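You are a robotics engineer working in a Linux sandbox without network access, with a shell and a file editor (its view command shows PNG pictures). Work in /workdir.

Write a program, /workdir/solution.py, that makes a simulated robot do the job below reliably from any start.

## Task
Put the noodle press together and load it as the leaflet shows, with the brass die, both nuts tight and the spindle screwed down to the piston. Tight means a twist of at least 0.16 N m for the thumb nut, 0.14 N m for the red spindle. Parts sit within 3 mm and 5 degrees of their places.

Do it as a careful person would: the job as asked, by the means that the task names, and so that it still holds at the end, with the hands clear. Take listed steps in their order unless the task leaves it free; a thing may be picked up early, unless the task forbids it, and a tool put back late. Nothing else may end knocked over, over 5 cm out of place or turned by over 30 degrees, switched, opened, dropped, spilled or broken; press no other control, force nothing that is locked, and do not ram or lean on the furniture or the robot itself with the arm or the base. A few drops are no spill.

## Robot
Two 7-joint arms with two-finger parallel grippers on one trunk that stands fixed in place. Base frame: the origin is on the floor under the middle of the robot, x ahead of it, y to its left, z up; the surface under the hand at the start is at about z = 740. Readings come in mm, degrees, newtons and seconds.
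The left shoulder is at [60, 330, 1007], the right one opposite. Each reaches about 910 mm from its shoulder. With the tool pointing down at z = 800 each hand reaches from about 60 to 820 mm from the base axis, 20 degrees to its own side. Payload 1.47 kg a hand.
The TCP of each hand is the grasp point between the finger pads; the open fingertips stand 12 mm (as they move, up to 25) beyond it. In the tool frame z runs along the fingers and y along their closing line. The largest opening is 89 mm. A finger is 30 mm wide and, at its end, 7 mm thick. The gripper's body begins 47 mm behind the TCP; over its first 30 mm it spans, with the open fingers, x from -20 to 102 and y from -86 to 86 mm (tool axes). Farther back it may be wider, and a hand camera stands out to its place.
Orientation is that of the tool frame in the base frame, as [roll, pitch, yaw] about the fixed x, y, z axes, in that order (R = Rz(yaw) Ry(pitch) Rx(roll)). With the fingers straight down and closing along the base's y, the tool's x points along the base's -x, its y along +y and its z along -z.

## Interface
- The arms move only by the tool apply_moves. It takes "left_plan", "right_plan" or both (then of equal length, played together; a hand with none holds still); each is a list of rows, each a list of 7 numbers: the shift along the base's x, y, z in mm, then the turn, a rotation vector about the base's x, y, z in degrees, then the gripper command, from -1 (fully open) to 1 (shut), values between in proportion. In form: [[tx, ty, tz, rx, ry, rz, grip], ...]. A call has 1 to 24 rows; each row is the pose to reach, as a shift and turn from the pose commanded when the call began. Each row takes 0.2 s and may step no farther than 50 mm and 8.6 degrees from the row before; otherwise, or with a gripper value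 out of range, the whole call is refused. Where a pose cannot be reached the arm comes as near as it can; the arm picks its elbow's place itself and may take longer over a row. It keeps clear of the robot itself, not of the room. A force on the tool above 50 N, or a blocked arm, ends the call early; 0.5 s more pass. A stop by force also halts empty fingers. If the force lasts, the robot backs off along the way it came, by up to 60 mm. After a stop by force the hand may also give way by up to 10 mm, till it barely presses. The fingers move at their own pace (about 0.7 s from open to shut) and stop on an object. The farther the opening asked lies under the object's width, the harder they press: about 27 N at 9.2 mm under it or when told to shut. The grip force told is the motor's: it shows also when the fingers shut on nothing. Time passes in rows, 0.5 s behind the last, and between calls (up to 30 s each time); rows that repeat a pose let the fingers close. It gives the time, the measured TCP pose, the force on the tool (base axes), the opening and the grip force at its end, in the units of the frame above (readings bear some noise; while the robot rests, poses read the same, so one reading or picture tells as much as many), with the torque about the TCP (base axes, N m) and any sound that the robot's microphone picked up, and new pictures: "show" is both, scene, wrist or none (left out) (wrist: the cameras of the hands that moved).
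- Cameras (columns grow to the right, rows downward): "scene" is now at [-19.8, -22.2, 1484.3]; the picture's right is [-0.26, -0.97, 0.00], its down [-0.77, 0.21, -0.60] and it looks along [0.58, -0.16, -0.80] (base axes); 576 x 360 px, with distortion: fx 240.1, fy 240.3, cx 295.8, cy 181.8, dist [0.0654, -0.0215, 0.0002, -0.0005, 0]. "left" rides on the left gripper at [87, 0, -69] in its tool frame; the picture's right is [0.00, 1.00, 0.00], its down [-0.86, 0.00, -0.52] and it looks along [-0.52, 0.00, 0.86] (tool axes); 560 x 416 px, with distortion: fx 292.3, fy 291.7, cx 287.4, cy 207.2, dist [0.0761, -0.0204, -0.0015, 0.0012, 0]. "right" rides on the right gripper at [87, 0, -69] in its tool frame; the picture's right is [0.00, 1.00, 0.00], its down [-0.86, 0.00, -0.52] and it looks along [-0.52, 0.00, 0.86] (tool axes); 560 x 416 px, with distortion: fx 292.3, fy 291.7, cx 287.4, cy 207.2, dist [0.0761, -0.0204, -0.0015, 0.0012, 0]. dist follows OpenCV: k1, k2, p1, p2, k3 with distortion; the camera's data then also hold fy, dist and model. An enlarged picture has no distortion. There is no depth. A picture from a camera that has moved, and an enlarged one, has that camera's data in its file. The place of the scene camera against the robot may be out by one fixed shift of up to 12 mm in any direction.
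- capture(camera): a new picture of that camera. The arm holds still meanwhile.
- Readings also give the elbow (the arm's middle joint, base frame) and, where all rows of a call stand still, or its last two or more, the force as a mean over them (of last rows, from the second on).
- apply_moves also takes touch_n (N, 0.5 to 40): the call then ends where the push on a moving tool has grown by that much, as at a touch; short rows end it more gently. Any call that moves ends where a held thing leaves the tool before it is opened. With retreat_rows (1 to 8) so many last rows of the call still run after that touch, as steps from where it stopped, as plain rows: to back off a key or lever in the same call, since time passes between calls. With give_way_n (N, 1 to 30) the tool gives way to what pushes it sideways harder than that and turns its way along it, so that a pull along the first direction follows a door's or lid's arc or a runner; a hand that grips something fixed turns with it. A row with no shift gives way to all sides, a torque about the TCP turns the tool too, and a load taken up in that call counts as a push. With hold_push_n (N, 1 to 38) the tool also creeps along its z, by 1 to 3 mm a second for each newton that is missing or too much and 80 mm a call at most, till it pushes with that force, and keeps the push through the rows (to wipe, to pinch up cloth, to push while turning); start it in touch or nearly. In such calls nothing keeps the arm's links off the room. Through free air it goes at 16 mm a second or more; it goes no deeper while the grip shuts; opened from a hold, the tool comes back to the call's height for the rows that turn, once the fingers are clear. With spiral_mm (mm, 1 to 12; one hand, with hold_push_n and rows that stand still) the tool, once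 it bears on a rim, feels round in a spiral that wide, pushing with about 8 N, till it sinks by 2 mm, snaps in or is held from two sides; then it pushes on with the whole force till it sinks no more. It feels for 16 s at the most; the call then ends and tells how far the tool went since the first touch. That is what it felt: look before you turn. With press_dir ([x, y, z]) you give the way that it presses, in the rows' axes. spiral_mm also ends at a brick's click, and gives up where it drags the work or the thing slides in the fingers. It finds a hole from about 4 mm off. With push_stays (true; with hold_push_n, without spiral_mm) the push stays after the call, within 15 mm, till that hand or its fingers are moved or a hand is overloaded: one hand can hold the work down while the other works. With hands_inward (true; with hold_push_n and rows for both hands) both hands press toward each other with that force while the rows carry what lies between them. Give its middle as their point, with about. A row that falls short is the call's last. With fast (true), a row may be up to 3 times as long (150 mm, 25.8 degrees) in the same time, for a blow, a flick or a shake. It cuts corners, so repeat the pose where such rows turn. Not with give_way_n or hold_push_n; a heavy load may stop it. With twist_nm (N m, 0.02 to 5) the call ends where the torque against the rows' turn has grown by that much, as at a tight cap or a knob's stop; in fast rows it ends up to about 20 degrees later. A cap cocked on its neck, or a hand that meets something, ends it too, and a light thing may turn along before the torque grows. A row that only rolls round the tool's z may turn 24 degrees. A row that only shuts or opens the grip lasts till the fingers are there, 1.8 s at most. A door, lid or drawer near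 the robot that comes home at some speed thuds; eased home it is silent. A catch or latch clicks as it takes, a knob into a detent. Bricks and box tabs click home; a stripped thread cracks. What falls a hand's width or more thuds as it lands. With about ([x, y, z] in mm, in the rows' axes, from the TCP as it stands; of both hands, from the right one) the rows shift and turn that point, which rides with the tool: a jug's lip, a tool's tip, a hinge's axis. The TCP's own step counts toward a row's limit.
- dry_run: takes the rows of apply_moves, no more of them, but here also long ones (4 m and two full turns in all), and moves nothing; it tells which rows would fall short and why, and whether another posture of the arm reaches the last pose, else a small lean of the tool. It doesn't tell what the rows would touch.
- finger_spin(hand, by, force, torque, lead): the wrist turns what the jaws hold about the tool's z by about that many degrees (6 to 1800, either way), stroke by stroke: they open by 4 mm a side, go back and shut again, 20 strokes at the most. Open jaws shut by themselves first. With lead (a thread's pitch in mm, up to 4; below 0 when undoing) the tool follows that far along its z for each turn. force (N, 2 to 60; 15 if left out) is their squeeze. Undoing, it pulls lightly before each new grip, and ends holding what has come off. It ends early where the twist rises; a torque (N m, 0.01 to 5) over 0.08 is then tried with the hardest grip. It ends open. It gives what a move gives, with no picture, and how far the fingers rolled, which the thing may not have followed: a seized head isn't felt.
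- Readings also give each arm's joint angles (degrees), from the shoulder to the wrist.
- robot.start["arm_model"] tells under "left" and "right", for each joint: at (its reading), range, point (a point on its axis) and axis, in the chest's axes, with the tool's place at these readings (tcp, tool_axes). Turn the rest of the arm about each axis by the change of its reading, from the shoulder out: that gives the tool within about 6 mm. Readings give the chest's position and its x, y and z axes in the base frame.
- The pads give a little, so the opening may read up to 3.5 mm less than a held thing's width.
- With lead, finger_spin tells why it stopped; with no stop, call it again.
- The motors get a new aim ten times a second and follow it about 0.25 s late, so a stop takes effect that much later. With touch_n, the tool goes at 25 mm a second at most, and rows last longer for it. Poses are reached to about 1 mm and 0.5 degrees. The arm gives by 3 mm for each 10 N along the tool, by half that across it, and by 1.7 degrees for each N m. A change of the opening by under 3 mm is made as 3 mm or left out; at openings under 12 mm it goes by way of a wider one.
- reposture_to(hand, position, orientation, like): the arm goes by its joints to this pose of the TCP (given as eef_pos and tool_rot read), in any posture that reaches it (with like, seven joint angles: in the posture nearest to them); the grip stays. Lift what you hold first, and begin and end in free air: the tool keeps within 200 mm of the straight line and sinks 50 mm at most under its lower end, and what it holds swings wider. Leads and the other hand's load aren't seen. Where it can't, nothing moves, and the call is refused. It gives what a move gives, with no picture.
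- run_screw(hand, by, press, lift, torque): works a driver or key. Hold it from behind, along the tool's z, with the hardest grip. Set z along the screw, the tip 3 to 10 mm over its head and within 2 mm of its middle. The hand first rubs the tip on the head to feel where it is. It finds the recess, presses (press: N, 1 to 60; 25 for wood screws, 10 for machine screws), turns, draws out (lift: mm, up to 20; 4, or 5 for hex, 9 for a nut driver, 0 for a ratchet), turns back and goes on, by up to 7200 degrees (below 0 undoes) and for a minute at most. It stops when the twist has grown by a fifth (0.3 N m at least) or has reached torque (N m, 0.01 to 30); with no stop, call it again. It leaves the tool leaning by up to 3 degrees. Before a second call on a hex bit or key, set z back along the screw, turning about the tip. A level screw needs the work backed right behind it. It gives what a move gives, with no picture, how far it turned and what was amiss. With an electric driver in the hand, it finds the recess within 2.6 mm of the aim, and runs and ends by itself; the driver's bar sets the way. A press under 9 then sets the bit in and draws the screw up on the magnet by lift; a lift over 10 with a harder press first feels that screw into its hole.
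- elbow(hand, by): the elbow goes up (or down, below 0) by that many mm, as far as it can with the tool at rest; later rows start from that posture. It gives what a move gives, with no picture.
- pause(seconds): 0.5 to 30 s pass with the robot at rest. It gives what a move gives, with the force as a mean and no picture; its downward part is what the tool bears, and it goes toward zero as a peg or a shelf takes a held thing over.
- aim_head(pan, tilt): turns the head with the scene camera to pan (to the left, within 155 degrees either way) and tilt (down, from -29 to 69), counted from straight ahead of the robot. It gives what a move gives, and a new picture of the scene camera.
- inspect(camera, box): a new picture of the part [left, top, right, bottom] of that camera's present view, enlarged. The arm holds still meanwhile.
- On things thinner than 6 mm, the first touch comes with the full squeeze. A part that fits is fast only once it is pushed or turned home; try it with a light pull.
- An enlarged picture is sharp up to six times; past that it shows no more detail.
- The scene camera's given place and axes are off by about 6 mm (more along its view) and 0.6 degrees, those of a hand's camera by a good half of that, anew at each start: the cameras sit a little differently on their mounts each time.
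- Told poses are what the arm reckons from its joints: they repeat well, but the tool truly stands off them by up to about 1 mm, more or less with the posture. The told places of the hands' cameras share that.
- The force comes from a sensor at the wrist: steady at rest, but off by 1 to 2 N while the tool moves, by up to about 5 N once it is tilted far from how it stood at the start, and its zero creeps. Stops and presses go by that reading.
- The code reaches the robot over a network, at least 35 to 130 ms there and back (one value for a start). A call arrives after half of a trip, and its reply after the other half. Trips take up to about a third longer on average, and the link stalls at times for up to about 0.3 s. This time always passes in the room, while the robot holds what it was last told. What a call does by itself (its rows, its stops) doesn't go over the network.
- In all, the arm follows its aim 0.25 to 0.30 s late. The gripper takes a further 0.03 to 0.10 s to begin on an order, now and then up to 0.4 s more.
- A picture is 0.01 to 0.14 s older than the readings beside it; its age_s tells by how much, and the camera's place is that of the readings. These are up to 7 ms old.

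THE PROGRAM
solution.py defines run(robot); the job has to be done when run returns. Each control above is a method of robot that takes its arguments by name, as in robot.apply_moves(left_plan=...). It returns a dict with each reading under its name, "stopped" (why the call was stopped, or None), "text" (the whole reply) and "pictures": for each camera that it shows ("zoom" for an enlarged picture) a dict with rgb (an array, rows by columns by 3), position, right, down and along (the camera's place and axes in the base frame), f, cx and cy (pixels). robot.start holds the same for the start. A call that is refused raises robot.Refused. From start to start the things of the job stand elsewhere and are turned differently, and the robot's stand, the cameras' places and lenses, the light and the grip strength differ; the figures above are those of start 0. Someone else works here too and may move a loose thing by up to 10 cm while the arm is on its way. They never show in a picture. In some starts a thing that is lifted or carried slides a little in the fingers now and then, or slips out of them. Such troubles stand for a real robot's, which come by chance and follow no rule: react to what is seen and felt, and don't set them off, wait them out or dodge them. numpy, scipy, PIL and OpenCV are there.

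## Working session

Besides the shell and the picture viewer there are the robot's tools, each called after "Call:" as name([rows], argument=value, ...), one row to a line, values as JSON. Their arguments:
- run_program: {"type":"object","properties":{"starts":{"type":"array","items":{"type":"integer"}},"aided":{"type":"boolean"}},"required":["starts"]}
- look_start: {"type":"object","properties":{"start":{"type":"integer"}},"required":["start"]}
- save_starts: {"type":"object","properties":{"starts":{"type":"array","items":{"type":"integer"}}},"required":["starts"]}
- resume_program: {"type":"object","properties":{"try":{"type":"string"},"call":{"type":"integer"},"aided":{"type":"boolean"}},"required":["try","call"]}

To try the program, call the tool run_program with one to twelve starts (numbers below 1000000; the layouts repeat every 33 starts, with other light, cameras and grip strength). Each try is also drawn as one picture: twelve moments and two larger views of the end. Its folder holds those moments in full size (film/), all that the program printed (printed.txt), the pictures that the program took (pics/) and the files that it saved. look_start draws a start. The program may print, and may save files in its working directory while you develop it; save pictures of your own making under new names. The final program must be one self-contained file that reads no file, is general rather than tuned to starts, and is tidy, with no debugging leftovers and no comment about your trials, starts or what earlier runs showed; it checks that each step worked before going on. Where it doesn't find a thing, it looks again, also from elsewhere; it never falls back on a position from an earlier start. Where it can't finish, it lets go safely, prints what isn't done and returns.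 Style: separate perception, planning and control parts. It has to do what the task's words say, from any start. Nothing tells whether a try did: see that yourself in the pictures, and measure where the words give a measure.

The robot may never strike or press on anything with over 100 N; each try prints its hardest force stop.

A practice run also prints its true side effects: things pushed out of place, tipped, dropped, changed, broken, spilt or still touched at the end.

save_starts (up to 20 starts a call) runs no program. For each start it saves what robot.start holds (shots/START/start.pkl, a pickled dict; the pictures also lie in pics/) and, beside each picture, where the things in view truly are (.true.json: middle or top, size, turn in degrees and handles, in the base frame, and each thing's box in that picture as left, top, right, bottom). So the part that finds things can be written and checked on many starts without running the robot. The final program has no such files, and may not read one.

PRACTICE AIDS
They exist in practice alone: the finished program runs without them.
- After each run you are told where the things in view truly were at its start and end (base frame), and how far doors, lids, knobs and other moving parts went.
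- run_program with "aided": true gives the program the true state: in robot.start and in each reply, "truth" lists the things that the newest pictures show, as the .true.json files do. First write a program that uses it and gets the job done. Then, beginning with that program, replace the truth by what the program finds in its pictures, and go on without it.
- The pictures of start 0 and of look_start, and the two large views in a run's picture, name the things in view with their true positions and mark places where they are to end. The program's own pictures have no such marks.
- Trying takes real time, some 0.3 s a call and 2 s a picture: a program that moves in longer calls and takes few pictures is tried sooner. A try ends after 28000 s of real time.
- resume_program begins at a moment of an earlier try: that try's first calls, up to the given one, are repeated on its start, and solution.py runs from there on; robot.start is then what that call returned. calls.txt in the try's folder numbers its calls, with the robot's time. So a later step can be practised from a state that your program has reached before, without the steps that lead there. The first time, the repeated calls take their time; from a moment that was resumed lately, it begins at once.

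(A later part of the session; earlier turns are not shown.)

```bash
cd /workdir; cat src/2_perception.py
```

```text
# ======================================================================================
# Perception
# ======================================================================================

class View:
    """A picture without distortion, and the pose of its camera (x right, y down, z along the view)."""

    def __init__(self, rgb, camera, f, cx, cy):
        self.rgb, self.camera, self.f, self.centre = rgb, camera, f, np.array([cx, cy], float)
        self.tones = np.log(rgb.astype(np.float32) + 6.0)
        self._slopes = self._hues = None

    @classmethod
    def of(cls, picture):
        axes = Rotation.from_matrix(np.stack([picture[k] for k in ("right", "down", "along")], 1)).as_matrix()
        return cls(np.asarray(picture["rgb"]), pose(picture["position"], axes), picture["f"], picture["cx"], picture["cy"])

    @classmethod
    def joined(cls, tiles):
        """One view from enlarged tiles that were taken from the same place."""
        f = tiles[0].f
        corners = np.array([[-t.centre * f / t.f, (t.rgb.shape[1::-1] - t.centre) * f / t.f] for t in tiles])
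        centre, size = -corners[:, 0].min(0), np.ceil(corners[:, 1].max(0) - corners[:, 0].min(0)).astype(int)
        total, weight = np.zeros((size[1], size[0], 3), np.float32), np.zeros((size[1], size[0]), np.float32)
        for tile in tiles:
            scale = f / tile.f
            affine = np.hstack([np.eye(2) * scale, (centre - tile.centre * scale)[:, None]])
            inside = np.pad(np.ones(np.subtract(tile.rgb.shape[:2], 2), np.uint8), 1)
            share = cv2.warpAffine(np.minimum(cv2.distanceTransform(inside, cv2.DIST_L1, 3), 8), affine, tuple(size)) + 1e-6
            total += share[..., None] * cv2.warpAffine(tile.rgb, affine, tuple(size), borderMode=cv2.BORDER_REPLICATE)
            weight += share
        return cls((total / weight[..., None]).astype(np.uint8), tiles[0].camera, f, *centre)

    @property
    def eye(self):
        return self.camera[:3, 3]

    def pixels(self, seen):
        """Pixels of points given in the camera's frame."""
        return self.centre + self.f * seen[..., :2] / np.maximum(seen[..., 2:], 1.0)

    def project(self, points):
        return self.pixels(carry(inverse(self.camera), points))

    def holds(self, pixels, border=3.0):
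        return ((pixels > border) & (pixels < np.subtract(self.rgb.shape[1::-1], border + 1))).all(-1)

    def on_plane(self, pixels, height):
        rays = np.concatenate([(pixels - self.centre) / self.f, np.ones(pixels.shape[:-1] + (1,))], -1) @ self.camera[:3, :3].T
        return self.eye + rays * (height - self.eye[2]) / np.minimum(rays[..., 2:], -1e-3)

    def slopes(self):
        """Gradients of the tones along columns and rows, and the size that counts as a clear edge."""
        if self._slopes is None:
            smooth = cv2.GaussianBlur(self.tones, (0, 0), 1.0)
            du, dv = (cv2.Sobel(smooth, cv2.CV_32F, *order, ksize=3, scale=0.125) for order in ((1, 0), (0, 1)))
            grain = np.median(np.sqrt((du[::3, ::3] ** 2 + dv[::3, ::3] ** 2).sum(-1)))
            self._slopes = du, dv, 0.015 + 1.5 * grain
        return self._slopes

    def edge_field(self, blur):
        """The directions of the edges as doubled angles, spread over some pixels; a clear edge has a size near 1."""
        du, dv, clear = self.slopes()
        uu, vv, uv = ((a * b).sum(-1) for a, b in ((du, du), (dv, dv), (du, dv)))
        edges = cv2.GaussianBlur(np.dstack([uu - vv, 2 * uv]) / (uu + vv + (1.3 * clear) ** 2)[..., None], (0, 0), blur)
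        edges *= 0.8 * math.hypot(blur, 1.0)
        return (edges / np.maximum(np.linalg.norm(edges, axis=-1, keepdims=True), 1.0)).astype(np.float32)

    def hues(self):
        """Redness, blueness and brightness against those of the table's wood, which cancels the light's colour."""
        if self._hues is None:
            red, green, blue = cv2.split(cv2.GaussianBlur(self.tones, (0, 0), 1.0))
            hues = np.dstack([red - green, blue - green, (red + green + blue) / 3])
            some = hues[::4, ::4].reshape(-1, 3)
            wood = some[(np.abs(some[:, 0] - 0.42) < 0.2) & (np.abs(some[:, 1] + 0.5) < 0.22)]
            self._hues = hues - (np.median(wood, axis=0) if len(wood) > 50 else np.float32((0.42, -0.5, 4.3)))
        return self._hues


def sample(image, pixels):
    flat = pixels.reshape(len(pixels), -1, 2).astype(np.float32)
    values = cv2.remap(image, flat[..., 0], flat[..., 1], cv2.INTER_LINEAR, borderMode=cv2.BORDER_REPLICATE)
    return values.reshape(pixels.shape[:-1] + image.shape[2:])


def doubled(along):
    """What View.edge_field holds on edges that run in these directions."""
    return np.stack([along[..., 1] ** 2 - along[..., 0] ** 2, -2 * along[..., 0] * along[..., 1]], -1)


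def thinned(contour, count):
    """So many points of a contour, each standing for the same weight."""
    run = np.cumsum(contour[:, 6])
    return contour[np.searchsorted(run, (np.arange(count) + 0.5) * run[-1] / count)]


# --- fitting a model to the edges of pictures ----------------------------------------------

class EdgeSearch:
    """The edges of a picture that lie across the visible contour of a shape, within a reach in mm."""

    def __init__(self, view, shape, seen_pose, reach, hidden_by=None):
        self.view = view
        eye = inverse(seen_pose)[:3, 3]
        contour = shape.contour(eye)
        contour = contour[view.holds(view.pixels(carry(seen_pose, contour[:, :3])))]
        in_base = view.camera @ seen_pose

        def distance(points):
            own = shape.distance(points)
            return own if hidden_by is None else np.minimum(own, hidden_by(carry(in_base, points)) - 0.2)
        contour = contour[in_sight(contour[:, :3], eye, distance)] if len(contour) else contour
        self.points, self.weights = contour[:, :3], contour[:, 6]
        if len(contour):
            self._measure(contour, seen_pose, reach)

    def _measure(self, contour, seen_pose, reach):
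        view, seen = self.view, carry(seen_pose, self.points)
        self.start = view.pixels(seen)
        along = unit(view.pixels(carry(seen_pose, self.points + 0.1 * contour[:, 3:6])) - self.start)
        self.across = along[:, ::-1] * (1, -1)
        self.pixel = seen[:, 2] / view.f
        half = int(np.clip(reach / np.median(self.pixel), 7, 90))
        steps = np.arange(-half, half + 1.0)
        grid = (self.start[:, None, None] + steps[None, :, None, None] * self.across[:, None, None]
                + np.array([-2.0, 0.0, 2.0])[None, None, :, None] * along[:, None, None])
        du, dv, clear = view.slopes()
        du, dv = sample(du, grid).mean(2), sample(dv, grid).mean(2)
        cross, lengthwise = (np.linalg.norm(du * d[:, None, :1] + dv * d[:, None, 1:], axis=-1) for d in (self.across, along))
        before, here, after = cross[:, :-2], cross[:, 1:-1], cross[:, 2:]
        aligned = here ** 2 / (here ** 2 + 2 * lengthwise[:, 1:-1] ** 2 + 1e-12)
        strength = ((here >= before) & (here > after)) * aligned * here ** 2 / (here ** 2 + clear ** 2)
        fraction = np.clip(0.5 * (before - after) / np.minimum(before - 2 * here + after, -1e-9), -0.5, 0.5)
        strongest = np.argsort(-strength, axis=1)[:, :12]
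        self.strength = np.take_along_axis(strength, strongest, 1)
        self.offsets = np.take_along_axis((steps[1:-1] + fraction) * self.pixel[:, None], strongest, 1)

    def displacement(self, seen_pose):
        """How far each contour point has gone across its edge, in mm."""
        return ((self.view.pixels(carry(seen_pose, self.points)) - self.start) * self.across).sum(1) * self.pixel


class Evidence:
    """The edges near the contours of some shapes, and how those contours move with the numbers that are sought."""

    def __init__(self, sightings, poses_of, numbers, spread, reach):
        self.origin, self.spread = numbers, spread
        searches = [EdgeSearch(view, shape, seen, reach, hidden_by) for (view, shape, hidden_by), seen in zip(sightings, poses_of(numbers))]
        self.enough = sum(len(search.points) for search in searches) >= 12
        if self.enough:
            self.slope = np.stack([np.concatenate([search.displacement(seen) for search, seen in zip(searches, poses_of(numbers + nudge))
                                                   if len(search.points)]) for nudge in 0.05 * np.eye(len(numbers))], 1) / 0.05
            self.strength, self.offsets, self.pixel, self.weights = (
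                np.concatenate([getattr(search, name) for search in searches if len(search.points)]).astype(np.float32)
                for name in ("strength", "offsets", "pixel", "weights"))

    def _matches(self, trials, width):
        ways = self.offsets - ((trials - self.origin) @ self.slope.T).astype(np.float32)[..., None]
        squares = np.minimum((ways / np.maximum(np.float32(width), 0.7 * self.pixel)[:, None]) ** 2, 50)
        return ways, self.strength * np.exp(-0.5 * squares)

    def settle(self, trials, widths):
        """Lets rows of numbers slide to where the contours lie on edges, looking less and less far."""
        for width in np.repeat(widths, 4):
            ways, matches = self._matches(trials, width)
            total = matches.sum(-1) + 1e-9
            weighted = self.slope.T * (self.weights * total / (total + 0.3))[:, None] / (4 * max(width, 0.4) ** 2)
            pull = weighted @ ((matches * ways).sum(-1) / total)[..., None] - (trials / self.spread ** 2)[..., None]
            trials = trials + np.linalg.solve(weighted @ self.slope + np.diag(self.spread ** -2), pull)[..., 0]
        return trials

    def support(self, trials, width=0.45):
        """The share of the contours that lies on edges."""
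        return self._matches(trials, width)[1].max(-1) @ self.weights / self.weights.sum()


def fit_edges(sightings, poses_of, spread, reach=7.0, fine=0.3, starts=60):
    """Finds the numbers for which the models lie on the edges seen, and the share of their contours that then does.

    sightings: (view, shape, distance function of what may hide it); poses_of(numbers): each shape's pose in its
    camera's frame; spread: how far from zero each number is expected; reach: how far a contour may be off, in mm.
    """
    spread = np.asarray(spread, float)
    zero = np.zeros(len(spread))
    rough = Evidence(sightings, poses_of, zero, spread, reach)
    if not rough.enough:
        return zero, 0.0

    def doubt(numbers):
        return 0.004 * ((numbers / spread) ** 2).sum(-1)
    trials = np.random.default_rng(0).normal(size=(starts, len(spread))) * spread * np.linspace(0, 1.4, starts)[:, None]
    trials[::3] = rough.settle(trials[::3], (reach / 3, reach / 5))
    trials = rough.settle(trials, (reach / 8, reach / 14))
    merits, results = rough.support(trials, max(reach / 14, 0.45)) - doubt(trials), [(zero, 0.0)]
    least = merits.max() - 0.08
    while merits.max() > least and len(results) < 4:
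        numbers = trials[merits.argmax()]
        merits[np.abs((trials - numbers) @ rough.slope.T).mean(1) < reach / 14] = -1
        for widths in np.geomspace(max(reach / 8, fine), fine, 4).reshape(2, 2):
            near = Evidence(sightings, poses_of, numbers, spread, 3 * widths[0])
            numbers = near.settle(numbers[None], widths)[0] if near.enough else numbers
        results.append((numbers, float(near.support(numbers)) if near.enough else 0.0))
    return max(results, key=lambda result: result[1] - doubt(result[0]))


def fit_thing(views, thing, spread, hidden_by=None, axes=None, riders=(), **effort):
    """Refines a thing's pose; spread: expected shifts along and turns about the given axes (the base's by default).

    riders: things that sit on it and move with it.
    """
    axes = np.eye(3) if axes is None else axes
    spread = np.asarray(spread, float)
    free, centre = np.flatnonzero(spread), thing.centre
    pairs = list(itertools.product(views, [thing, *riders]))

    def motion_of(numbers):
        change = np.zeros(6)
        change[free] = numbers
        return shifted(turned_about(np.eye(4), centre, axes @ change[3:]), axes @ change[:3])

    def poses_of(numbers):
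        motion = motion_of(numbers)
        return [inverse(view.camera) @ motion @ each.frame for view, each in pairs]
    numbers, support = fit_edges([(view, each.shape, hidden_by and hidden_by(each)) for view, each in pairs],
                                 poses_of, spread[free], **effort)
    return Thing(thing.shape, motion_of(numbers) @ thing.frame, support)


def best_fit(views, shape, frames, *arguments, **effort):
    """The best of the fits that start from some frames; the lobes of the spindle's knob are tried in several turns."""
    rolls = (0, 15, 30, 45) if shape is SPINDLE else (0,)
    return max((fit_thing(views, Thing(shape, frame @ turn(Z * roll)), *arguments, **effort) for frame in frames for roll in rolls),
               key=lambda thing: thing.score)


def slid_guesses(view, held, tool, count):
    """The likeliest frames of a thing that may have slid far between the pads and swung about their closing line."""
    shape, axes = held.shape, tool[:3, :3]
    field = view.edge_field(1.4 * view.f / length(held.centre - view.eye))
    shifts = np.array([(x, 0, z) for x in np.arange(-30, 31, 2.5) for z in np.arange(-15, 56, 2.5)]) @ axes.T
    guesses = []
    for angle in range(-90, 91, 6):
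        frame = turned_about(held.frame, carry(tool, Z * 12.0), axes[:, 1] * angle)
        eye = carry(inverse(shifted(frame, 15 * axes[:, 2])), view.eye)
        contour = thinned(shape.contour(eye), 150)
        contour = contour[in_sight(contour[:, :3], eye, shape.distance)]
        pixels, ahead = (view.project(carry(frame, contour[:, :3] + way * contour[:, 3:6]) + shifts[:, None]) for way in (0, 0.5))
        scores = (dot(sample(field, pixels), doubled(unit(ahead - pixels))) * view.holds(pixels)).mean(1)
        guesses.append((scores.max(), shifted(frame, shifts[scores.argmax()])))
    return [frame for _, frame in sorted(guesses, key=lambda guess: -guess[0])[:count]]


def fit_held(view, held, tool, hidden_by):
    """Refines the pose of a thing between the pads; it stays near the one known unless another fits clearly better."""
    spread = (2.5, 1.5, 3, 4, 5, 4) if held.shape is SPINDLE else (2.5, 0.8, 3, 1.2, 4, 1.2)
    near, far = (best_fit([view], held.shape, frames, spread, hidden_by, tool[:3, :3], reach=9.0)
                 for frames in ([held.frame], slid_guesses(view, held, tool, 2)))
    return far if far.score > near.score + 0.1 else near


def calibrate(views, guesses, stand_spread, error_spread, hiders=None):
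    """The error of a camera's told pose, and the stand's pose, from views of the stand and guesses of its frame."""
    def error_of(numbers):
        return pose(numbers[3:6], rotation(numbers[6:]))

    def from_guess(guess):
        def frame_of(numbers):
            return shifted(guess @ turn(Z * numbers[2]), (numbers[0], numbers[1], 0))
        numbers, support = fit_edges([(view, STAND, hidden_by) for view, hidden_by in zip(views, hiders or [None] * len(views))],
                                     lambda n: [inverse(view.camera @ error_of(n)) @ frame_of(n) for view in views],
                                     (*stand_spread, *error_spread), 16.0, 0.25, 120)
        return error_of(numbers), Thing(STAND, frame_of(numbers), support)
    return max(map(from_guess, guesses), key=lambda result: result[1].score)


def hider(things, fingers=None):
    """For any thing, the distance function of all else that may stand before it."""
    def before(target):
        solids = [thing.distance for thing in things if thing is not target and thing.shape is not DISH
                  and length((thing.centre - target.centre)[:2]) < thing.shape.radius + target.shape.radius + 90]
        solids += [fingers] if fingers else []
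        return (lambda points: np.min([solid(points) for solid in solids], axis=0)) if solids else None
    return before


# --- searching the table ---------------------------------------------------------------------

# Middle and spread of each colour's hues.
COLOURS = {
    "teak": ((0.0, 0.0, 0.0), (0.09, 0.12, 0.7)),
    "grey": ((-0.35, 0.36, 0.07), (0.08, 0.10, 0.35)),
    "cream": ((-0.32, 0.31, 0.75), (0.09, 0.12, 0.40)),
    "paper": ((-0.32, 0.33, 0.9), (0.09, 0.12, 0.35)),
    "wood": ((0.08, -0.11, 0.15), (0.07, 0.09, 0.35)),
    "pine": ((-0.16, 0.02, 0.5), (0.07, 0.12, 0.40)),
    "brass": ((-0.03, -0.62, -0.2), (0.16, 0.28, 0.60)),
    "steel": ((-0.28, 0.30, 0.2), (0.11, 0.14, 0.55)),
    "black": ((-0.34, 0.42, -0.55), (0.11, 0.13, 0.30)),
    "red": ((0.82, 0.18, -0.55), (0.28, 0.22, 0.70)),
}


def likeness(hues, colour):
    middle, spread = np.float32(COLOURS[colour])
    return np.exp(-0.5 * (((hues - middle) / spread) ** 2).sum(-1))


def colour_match(view, thing):
    """How well the faces of a thing that are in sight show its colour, from 0 to 1."""
    spots = thing.shape.seen_from(carry(inverse(thing.frame), view.eye) - thing.shape.middle)[1]
    pixels = view.project(carry(thing.frame, spots))
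    pixels = pixels[view.holds(pixels)]
    return float(likeness(sample(view.hues(), pixels), thing.shape.colour).mean()) if len(pixels) else 0.0


class Scan:
    """Slides a shape over a rectangle of the table and scores its contour and colour at each place and turn."""

    PATCH = 240.0

    def __init__(self, view, shape, low, high):
        self.view, self.shape = view, shape
        self.cell = cell = float(np.clip(shape.radius / 22, 2.0, 10.0))
        span = np.subtract(high, low)
        self.patches = np.ceil(span / self.PATCH).astype(int)
        self.side = np.ceil(span / self.patches / cell).astype(int)
        self.margin = int(shape.radius / cell) + 3
        self.origin = np.subtract(low, self.margin * cell)
        pixel = length(np.append(np.add(low, high) / 2, TABLE_Z) - view.eye) / view.f
        blur = max(0.6 * cell / pixel, 0.5)
        self.field = np.dstack([view.edge_field(blur), cv2.GaussianBlur(likeness(view.hues(), shape.colour), (0, 0), blur)])
        self.levels = {}

    def _level(self, level):
        """Edge directions (as doubled angles) and colour on a level plane, cut into all windows of a patch's size."""
        if level not in self.levels:
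            view, cell = self.view, self.cell
            plane = np.array([[cell, 0, self.origin[0]], [0, cell, self.origin[1]], [0, 0, TABLE_Z + level * cell], [0, 0, 1]])
            lens = np.array([[view.f, 0, view.centre[0]], [0, view.f, view.centre[1]], [0, 0, 1]])
            size = self.patches * self.side + 2 * self.margin
            flat = cv2.warpPerspective(self.field, lens @ inverse(view.camera)[:3] @ plane, tuple(size),
                                       flags=cv2.INTER_LINEAR | cv2.WARP_INVERSE_MAP)
            self.levels[level] = sliding_window_view(np.ascontiguousarray(flat.transpose(2, 1, 0)), tuple(self.side), (1, 2))
        return self.levels[level]

    def _scores(self, frame, corner, centre):
        """The scores over the patch at a corner cell, for the shape at a frame over the patch's centre."""
        contour, spots = self.shape.seen_from(carry(inverse(frame), self.view.eye) - self.shape.middle)
        contour = thinned(contour, 48)
        points = carry(frame, np.vstack([contour[:, :3], spots]))
        along = unit(self.view.project(carry(frame, contour[:, :3] + contour[:, 3:6])) - self.view.project(points[:48]))
        weights = np.zeros((len(points), 3), np.float32)
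        weights[:48, :2] = doubled(along) / 48
        weights[48:, 2] = 0.6 / max(len(spots), 1)
        levels = np.round((points[:, 2] - TABLE_Z) / self.cell).astype(int)
        flat = self.view.on_plane(self.view.project(points), (TABLE_Z + levels * self.cell)[:, None])
        cells = np.clip(np.round((flat[:, :2] - centre) / self.cell).astype(int), -self.margin, self.margin) + corner
        scores = np.zeros(self.side, np.float32)
        for level in np.unique(levels):
            mine = levels == level
            scores += np.tensordot(weights[mine].T, self._level(level)[:, cells[mine, 0], cells[mine, 1]], 2)
        return scores

    def candidates(self, tilt, count, yaws=None):
        """The best places and turns for the shape resting at a tilt."""
        shape = self.shape
        yaws = shape.yaws(tilt, math.degrees(1.7 * self.cell / shape.radius)) if yaws is None else yaws
        turns = list(itertools.product(yaws, (0, 20, 40) if shape is SPINDLE and tilt % 180 else (0,)))
        best = np.zeros(self.patches * self.side, np.float32)
        best_turn = np.zeros(best.shape, int)
        for index in itertools.product(*map(range, self.patches)):
            first = np.multiply(index, self.side)
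            area = tuple(slice(a, a + n) for a, n in zip(first, self.side))
            centre = self.origin + (first + self.margin + self.side / 2) * self.cell
            if carry(inverse(self.view.camera), np.append(centre, TABLE_Z))[2] > 20:
                scores = np.array([self._scores(shape.resting(tilt, yaw, centre, roll), first + self.margin, centre) for yaw, roll in turns])
                best[area], best_turn[area] = scores.max(0), scores.argmax(0)
        found = []
        for _ in range(count):
            cell = np.array(np.unravel_index(best.argmax(), best.shape))
            place, (yaw, roll) = self.origin + (cell + self.margin) * self.cell, turns[best_turn[tuple(cell)]]
            found.append(Thing(shape, shape.resting(tilt, yaw, place, roll), float(best.max())))
            cv2.circle(best, tuple(map(int, cell[::-1])), int(0.6 * shape.radius / self.cell), 0, -1)
        return found


def refine(view, guess, others, fingers=None, slack=0.7):
    """Fits a thing that rests on the table or leans on the board; slack is the doubt in the table's height."""
    shape, hidden_by = guess.shape, hider(others, fingers)
    if shape is SPINDLE:
        return best_fit([view], shape, [guess.frame], (4, 4, slack + 0.5, 1.5, 1.5, 4), hidden_by)
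    yaw = 4.0 if shape.period or 10 < lean(guess.frame) < 170 else 0.0
    flat = fit_thing([view], guess, (4, 4, slack, 0, 0, yaw), hidden_by)
    if shape is DOUGH or any(other.shape is BOARD and other.distance(guess.skin).min() < 3 for other in others):
        leaning = fit_thing([view], guess, (4, 4, 3, 6, 6, yaw), hidden_by)
        return leaning if leaning.score > flat.score + 0.05 else flat
    return flat


def clashes(thing, others):
    """Whether a thing would take up the room of another."""
    return any(min(other.distance(thing.skin).min(), thing.distance(other.skin).min()) < -3.0
               or other.shape is thing.shape and length(other.centre - thing.centre) < 15
               for other in others if BOARD not in (other.shape, thing.shape) or other.shape is thing.shape)


def search(view, shape, low, high, others, tilts=None, count=3, fingers=None, slack=0.7, least=0.33):
    """Things of a shape that a picture shows in a rectangle of the table, the surest first."""
    scan, found = Scan(view, shape, low, high), []
    screens = [other for other in others if other.shape is LEAFLET]
    for tilt in tilts or shape.tilts[:1]:
        for guess in scan.candidates(tilt, count):
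            if guess.score > 0.45 and all(in_sight(guess.centre[None], view.eye, screen.distance)[0] for screen in screens):
                thing = refine(view, guess, others, fingers, slack)
                thing.colour = colour_match(view, thing)
                thing.rank = guess.score + thing.score + 0.12 * (tilt == shape.tilts[0])
                if thing.score > least and not clashes(thing, others):
                    found.append(thing)
    return sorted(found, key=lambda thing: -thing.rank)


def find_room(view):
    """The table with its walls and the leaflet, in a wide picture of the head camera."""
    table = Scan(view, TABLE, (450, -480), (920, 240)).candidates(0, 1, np.arange(-27, 27.1, 1.5))[0]
    table = fit_thing([view], table, (15, 15, 4, 0, 0, 2), reach=30.0, fine=4.0)
    leaflets = Scan(view, LEAFLET, (520, -400), (1000, 800)).candidates(0, 3, np.arange(-40, 40.1, 3))
    leaflets = [each for each in leaflets if each.score > 0.85 and carry(inverse(table.frame), each.centre)[1] < 740]
    return table, [fit_thing([view], each, (15, 15, 4, 0, 0, 3), reach=30.0, fine=4.0) for each in leaflets[:1]]


ON_TABLE = [STAND, DISH, CRADLE, DIE, STEEL_DIE, BARREL, DOUGH, PISTON, BAR, NUT, NUT, SPINDLE, REST, BOARD]
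WORK_AREA = (220.0, -700.0), (960.0, 720.0)


def find_missing(view, scene):
    """The things on the table that the scene doesn't hold yet; of two that claim one place, the surer gets it."""
    missing = collections.Counter(ON_TABLE) - collections.Counter(thing.shape for thing in scene.things)
    claims = [thing for shape, count in missing.items()
              for thing in search(view, shape, *WORK_AREA, scene.things, count=count + 2, slack=1)]
    found = []
    for thing in sorted(claims, key=lambda thing: -thing.rank):
        if (missing[thing.shape] and thing.rank + thing.colour > 1.7 and thing.colour > 0.15 and scene.on_table(thing.centre[None])
                and not clashes(thing, found)):
            missing[thing.shape] -= 1
            found.append(thing)
            trace("   found", thing.shape.name, thing.centre, round(lean(thing.frame)), thing.score, thing.rank, thing.colour)
    return found


def suspects(view, shape, area, scene, fingers, count):
    """Places in a rectangle of the table that deserve a closer look for a shape, however it may lie."""
    found = []
    for thing in search(view, shape, *area, scene.things, shape.tilts, 3, fingers, slack=1, least=0.25):
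        if scene.on_table(thing.centre[None]) and all(length(other.centre - thing.centre) > 20 for other in found):
            found.append(thing)
    return found[:count]
```

```bash
cd /workdir; cat dev/mk.py dev/x1.py dev/x3.py dev/hooks.py dev/load.py dev/ed.py dev/endstate.py
```

```text
import sys,glob,base64
s=''.join(open(f).read() for f in sorted(glob.glob('/workdir/src/[0-9]_*.py')))+open('/workdir/dev/hooks.py').read()
if len(sys.argv)>2: s+='\nSTATE=pickle.loads(base64.b64decode(%r))\n'%base64.b64encode(open(sys.argv[2],'rb').read()).decode()
s+=open(sys.argv[1]).read()
compile(s,'solution.py','exec'); open('/workdir/solution.py','w').write(s)
_run=run
def run(robot):
    t0=time.time()
    try: _run(robot)
    except Exception: print(traceback.format_exc()[-700:])
    print('real %.0f cpu %.0f'%(time.time()-t0,time.process_time()))
def run(robot):
    job=Job(robot); restore(job,STATE)
    try: job.complete()
    except Trouble as t: trace('GAVE UP',t)
    except Exception: traceback.print_exc()


# ---- development hooks ----
import os,time,pickle,base64,traceback,zlib
np.set_printoptions(precision=2,suppress=True,linewidth=200)
_D={'n':0,'rig':None}
def _f(a):
    if isinstance(a,(float,np.floating)): return '%.2f'%a
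    return str(a).replace('np.float64','').replace('array','')
def trace(*a):
    r=_D['rig']
    with open('log.txt','a') as f: _print('[%d %.0fs]'%(_D.get('calls',0),r.readings['t'] if r else 0),*map(_f,a),file=f)
_print=print
def print(*a): trace('PRINT',*a); _print(*a)
def show(view,things,tag,hidden_by=None):
    im=((view.rgb/255.)**.8*255).astype(np.uint8)[...,::-1].copy()
    for t in things:
        h=hidden_by
        if h is not None and getattr(h,'__name__','')=='before': h=h(t)
        s=EdgeSearch(view,t.shape,inverse(view.camera)@t.frame,1,h)
        if len(s.points):
            for p in s.start: cv2.circle(im,tuple(np.round(p*16).astype(int)),10,(0,255,0),-1,cv2.LINE_AA,4)
    if _D.get('last_truth') and tag in('look','placed','thread','load'):
        for t in things:
            c=[q for q in _D['last_truth'] if t.shape.name.split()[-1] in q['name'] and 'board' not in q['name'] and 'rest' not in q['name']]
            if c: q=min(c,key=lambda q:length(t.centre-q['centre'])); trace('      err',t.centre-q['centre'])
    if _D.get('job') and _D['job'].scene:
        j=_D['job']; pickle.dump(dict(state(j),truth=_D.get('last_truth'),png=cv2.imencode('.png',view.rgb)[1],cam=(view.camera,view.f,*view.centre),shown=[(t.shape.name,t.frame) for t in things],tools={s:(h.tool,h.opening) for s,h in j.hands.items()}),open('v%03d_%s.pkl'%(_D['n']+1,tag),'wb'))
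    _D['n']+=1; cv2.putText(im,'%d %s c%d'%(_D['n'],tag,_D.get('calls',0)),(4,14),0,.5,(0,255,255)); cv2.imwrite('v%03d_%s.jpg'%(_D['n'],tag),im)
_call=Rig.call
def _logged(self,name,**k):
    _D['rig']=self; r=_call(self,name,**k); _D['calls']=_D.get('calls',0)+1
    if r.get('stopped') and 'asked' not in r['stopped']: trace('STOP',name,r['stopped'])
    if _D.get('joints',1) and name in('apply_moves','reposture_to','elbow'):
        for s,h in self.hands.items():
            if s+'_plan' in k or k.get('hand')==s:
                P=Postures(s,h.tool); dv=h.joints-P.readings
                if np.abs(dv).max()>_D.get('joints',30): trace('   J',s[0],np.round(stance_of(s,h.tool)),'q',np.round(h.joints),'nat',np.round(P.readings),'elbow',np.round(h._reading('elbow')),np.round(P.elbow))
    if name=='inspect' and r.get('truth'): _D['last_truth']=r['truth']
    return r
Rig.call=_logged
SHAPES={s.name:s for s in ON_TABLE+[LEAFLET,TABLE]}
def state(job):
    th=lambda t:(t.shape.name,t.frame)
    st=dict(table=th(job.scene.table),things=[th(t) for t in job.scene.things],press=[job.scene.things.index(t) for t in job.press],head=job.rig.head_error,pending=job.pending and job.scene.things.index(job.pending),last_seen=job.last_seen,
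        hands={s:(h.asked,h.load and th(h.load),h.camera_error) for s,h in job.hands.items()},calls=_D.get('calls',0),
        lens={c:dict(f=p['f'],cx=p['cx'],cy=p['cy'],shape=np.shape(p['rgb'])) for c,p in job.rig.robot.start['pictures'].items()})
    return st
def dump(job,tag):
    pickle.dump(state(job),open('state_c%d.pkl'%_D.get('calls',0),'wb')); trace('== step',tag)
_init=Job.__init__
def _init2(self,robot): _init(self,robot); _D['job']=self
Job.__init__=_init2
def restore(job,st):
    th=lambda t:Thing(SHAPES[t[0]],t[1])
    job.scene=Scene(th(st['table']),[th(t) for t in st['things']]); job.press=[job.scene.things[i] for i in st['press']]; job.rig.head_error=st['head']
    for s,(a,l,e) in st['hands'].items(): h=job.hands[s]; h.asked=a; h.load=l and th(l); h.camera_error=e
    job.rig.robot.start['pictures']={c:dict(p,rgb=np.zeros(p['shape'],np.uint8)) for c,p in st['lens'].items()}
    job.pending=st.get('pending') and job.scene.things[st['pending']]; job.last_seen=st.get('last_seen')
    _D['calls']=st['calls']; job.rig.aim_head()
import glob,pickle,sys,time,os
for f in sorted(glob.glob('/workdir/src/[0-9]_*.py')): exec(compile(open(f).read(),f,'exec'))
np.set_printoptions(precision=2,suppress=True,linewidth=170)
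sys.path.insert(0,'/workdir/dev')
from rect import tile
NAMES={'noodle press stand':STAND,'noodle dish':DISH,'wooden cradle':CRADLE,'brass die':DIE,'slotted steel die':STEEL_DIE,'steel barrel':BARREL,'rice dough':DOUGH,'piston':PISTON,'cross bar':BAR,'thumb nut':NUT,'red spindle':SPINDLE,'spindle rest':REST,'dough board':BOARD}
def truth_thing(t):
    sh=NAMES[t['name']]; c=t['centre']
    return Thing(sh,pose((c[0],c[1],t['foot_top_z'][0]),rotation(Z*t['yaw'])))
def overlay(view,things,scale=1,hidden_by=None,gamma=.75,col=(0,255,0)):
    im=cv2.resize(((view.rgb/255.)**gamma*255).astype(np.uint8)[...,::-1],None,fx=scale,fy=scale,interpolation=cv2.INTER_CUBIC).copy()
    for t in things:
        s=EdgeSearch(view,t.shape,inverse(view.camera)@t.frame,1,hidden_by)
        if len(s.points):
            for p in s.start: cv2.circle(im,tuple(np.round(((p+.5)*scale-.5)*16).astype(int)),14,col,-1,cv2.LINE_AA,4)
    return im
SHAPES={s.name:s for s in ON_TABLE+[LEAFLET,TABLE]}
class Shot:
    def __init__(s,run,n):
        s.read(sorted(glob.glob('/workdir/runs/%s*/v%03d_*.pkl'%(run,n)),key=lambda f:len(f.split('/')[3]))[0])
    def read(s,f):
        d=s.d=pickle.load(open(f,'rb')); th=lambda t:t and Thing(SHAPES[t[0]],t[1])
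        s.view=View(cv2.imdecode(d['png'],1),*d['cam']); s.things=[th(t) for t in d['things']]; s.press=[s.things[i] for i in d['press']]; s.scene=Scene(th(d['table']),s.things)
        s.shown=[th(t) for t in d['shown']]; s.side=min(SIDES,key=lambda k:length((d['tools'][k][0]@CAMERA_AT)[:3,3]-s.view.eye))
        s.tool,s.opening=d['tools'][s.side]; s.fingers=fingers_at(s.tool,s.opening); s.load=th(d['hands'][s.side][1]); s.held=s.load and Thing(s.load.shape,s.tool@s.load.frame)
def save(ims,cols=2): cv2.imwrite('/tmp/a.png',tile(ims,cols))
def rectify(view,frame,z,x0,x1,y0,y1,s=14):
    xs=np.arange(x0,x1,1/s); ys=np.arange(y0,y1,1/s); P=np.stack(np.broadcast_arrays(xs[None],ys[:,None],z),-1).astype(float)
    px=view.project(carry(frame,P)).astype(np.float32); im=cv2.remap(((view.rgb/255.)**.8*255).astype(np.uint8)[...,::-1],px[...,0],px[...,1],cv2.INTER_CUBIC)
    for x in range(int(np.ceil(x0)),int(x1)):
        for y in range(int(np.ceil(y0)),int(y1)):
            if x%2==0 and y%2==0: cv2.circle(im,(int((x-x0)*s),int((y-y0)*s)),2 if x%10==0 and y%10==0 else 1,(0,255,0) if x%10 or y%10 else (0,0,255),-1)
    return im
import json
def zoom_views(run,first,count):
    fs=sorted(glob.glob('/workdir/runs/%s*/pics/*_zoom.json'%run))[first:first+count]
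    return [View.of(dict(json.load(open(f)),rgb=cv2.imread(f[:-4]+'png')[...,::-1].copy())) for f in fs]
def load_state(run,call=None):
    fs=sorted(glob.glob('/workdir/runs/%s*/state_c*.pkl'%run),key=lambda f:int(f.split('_c')[-1][:-4]))
    d=pickle.load(open(fs[-1] if call is None else [f for f in fs if f.endswith('_c%d.pkl'%call)][0],'rb')); th=lambda t:t and Thing(SHAPES[t[0]],t[1])
    job=Job.__new__(Job); job.scene=Scene(th(d['table']),[th(t) for t in d['things']]); job.press=[job.scene.things[i] for i in d['press']]; return job
trace=show=lambda *a:0
def last_shot(run,call):
    fs=sorted(glob.glob('/workdir/runs/%s/v*.pkl'%run)); best=None
    for f in fs:
        if pickle.load(open(f,'rb'))['calls']<=call: best=int(f.split('/v')[-1][:3])
    return Shot(run,best)
def job_of(s):
    job=Job.__new__(Job); job.scene=s.scene; job.press=s.press; return job
class Ed:
    def __init__(s,p): s.p='/workdir/'+p; s.s=open(s.p).read()
    def __enter__(s): return s
    def __exit__(s,t,*a):
        if t is None: open(s.p,'w').write(s.s)
    def r(s,a,b):
        assert a in s.s,a
        s.s=s.s.replace(a,b)
    def span(s,a,b,new):
        i=s.s.index(a); j=s.s.index(b,i) if b else len(s.s); s.s=s.s[:i]+new+s.s[j:]
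import glob,pickle,sys,numpy as np
np.set_printoptions(precision=1,suppress=True)
for d in sorted(sum([glob.glob('/workdir/runs/%s*'%a) for a in sys.argv[1:]],[])):
    fs=sorted(glob.glob(d+'/v*.pkl')); last={}
    for f in fs:
        for q in pickle.load(open(f,'rb'))['truth'] or []:
            last[q['name']+(str(int(q['centre'][0]+q['centre'][1]>sum(last['noodle press stand']['centre'][:2]))) if 'nut' in q['name'] and 'noodle press stand' in last else '')]=q
    if not last: continue
    s=np.array(last['noodle press stand']['centre']); out=[]
    for n in('noodle dish','wooden cradle','brass die','steel barrel','rice dough','piston','cross bar','red spindle'):
        if n in last:
            v=np.array(last[n]['centre'])-s
            if np.hypot(*v[:2])<20: out.append('%s %.1f(%.1f)'%(n.split()[-1][:4],np.hypot(*v[:2]),last[n]['centre'][2]))
    print(d.split('/')[-1].ljust(12),' '.join(out))
print(last['steel barrel'])
```

```bash
cd /workdir; python3 dev/mk.py dev/x1.py && cp solution.py dev/sol_027.py; df -h /workdir | tail -1; du -sh runs
```

```text
/dev/vda        252G  2.3G   79G   3% /
844M	runs
```

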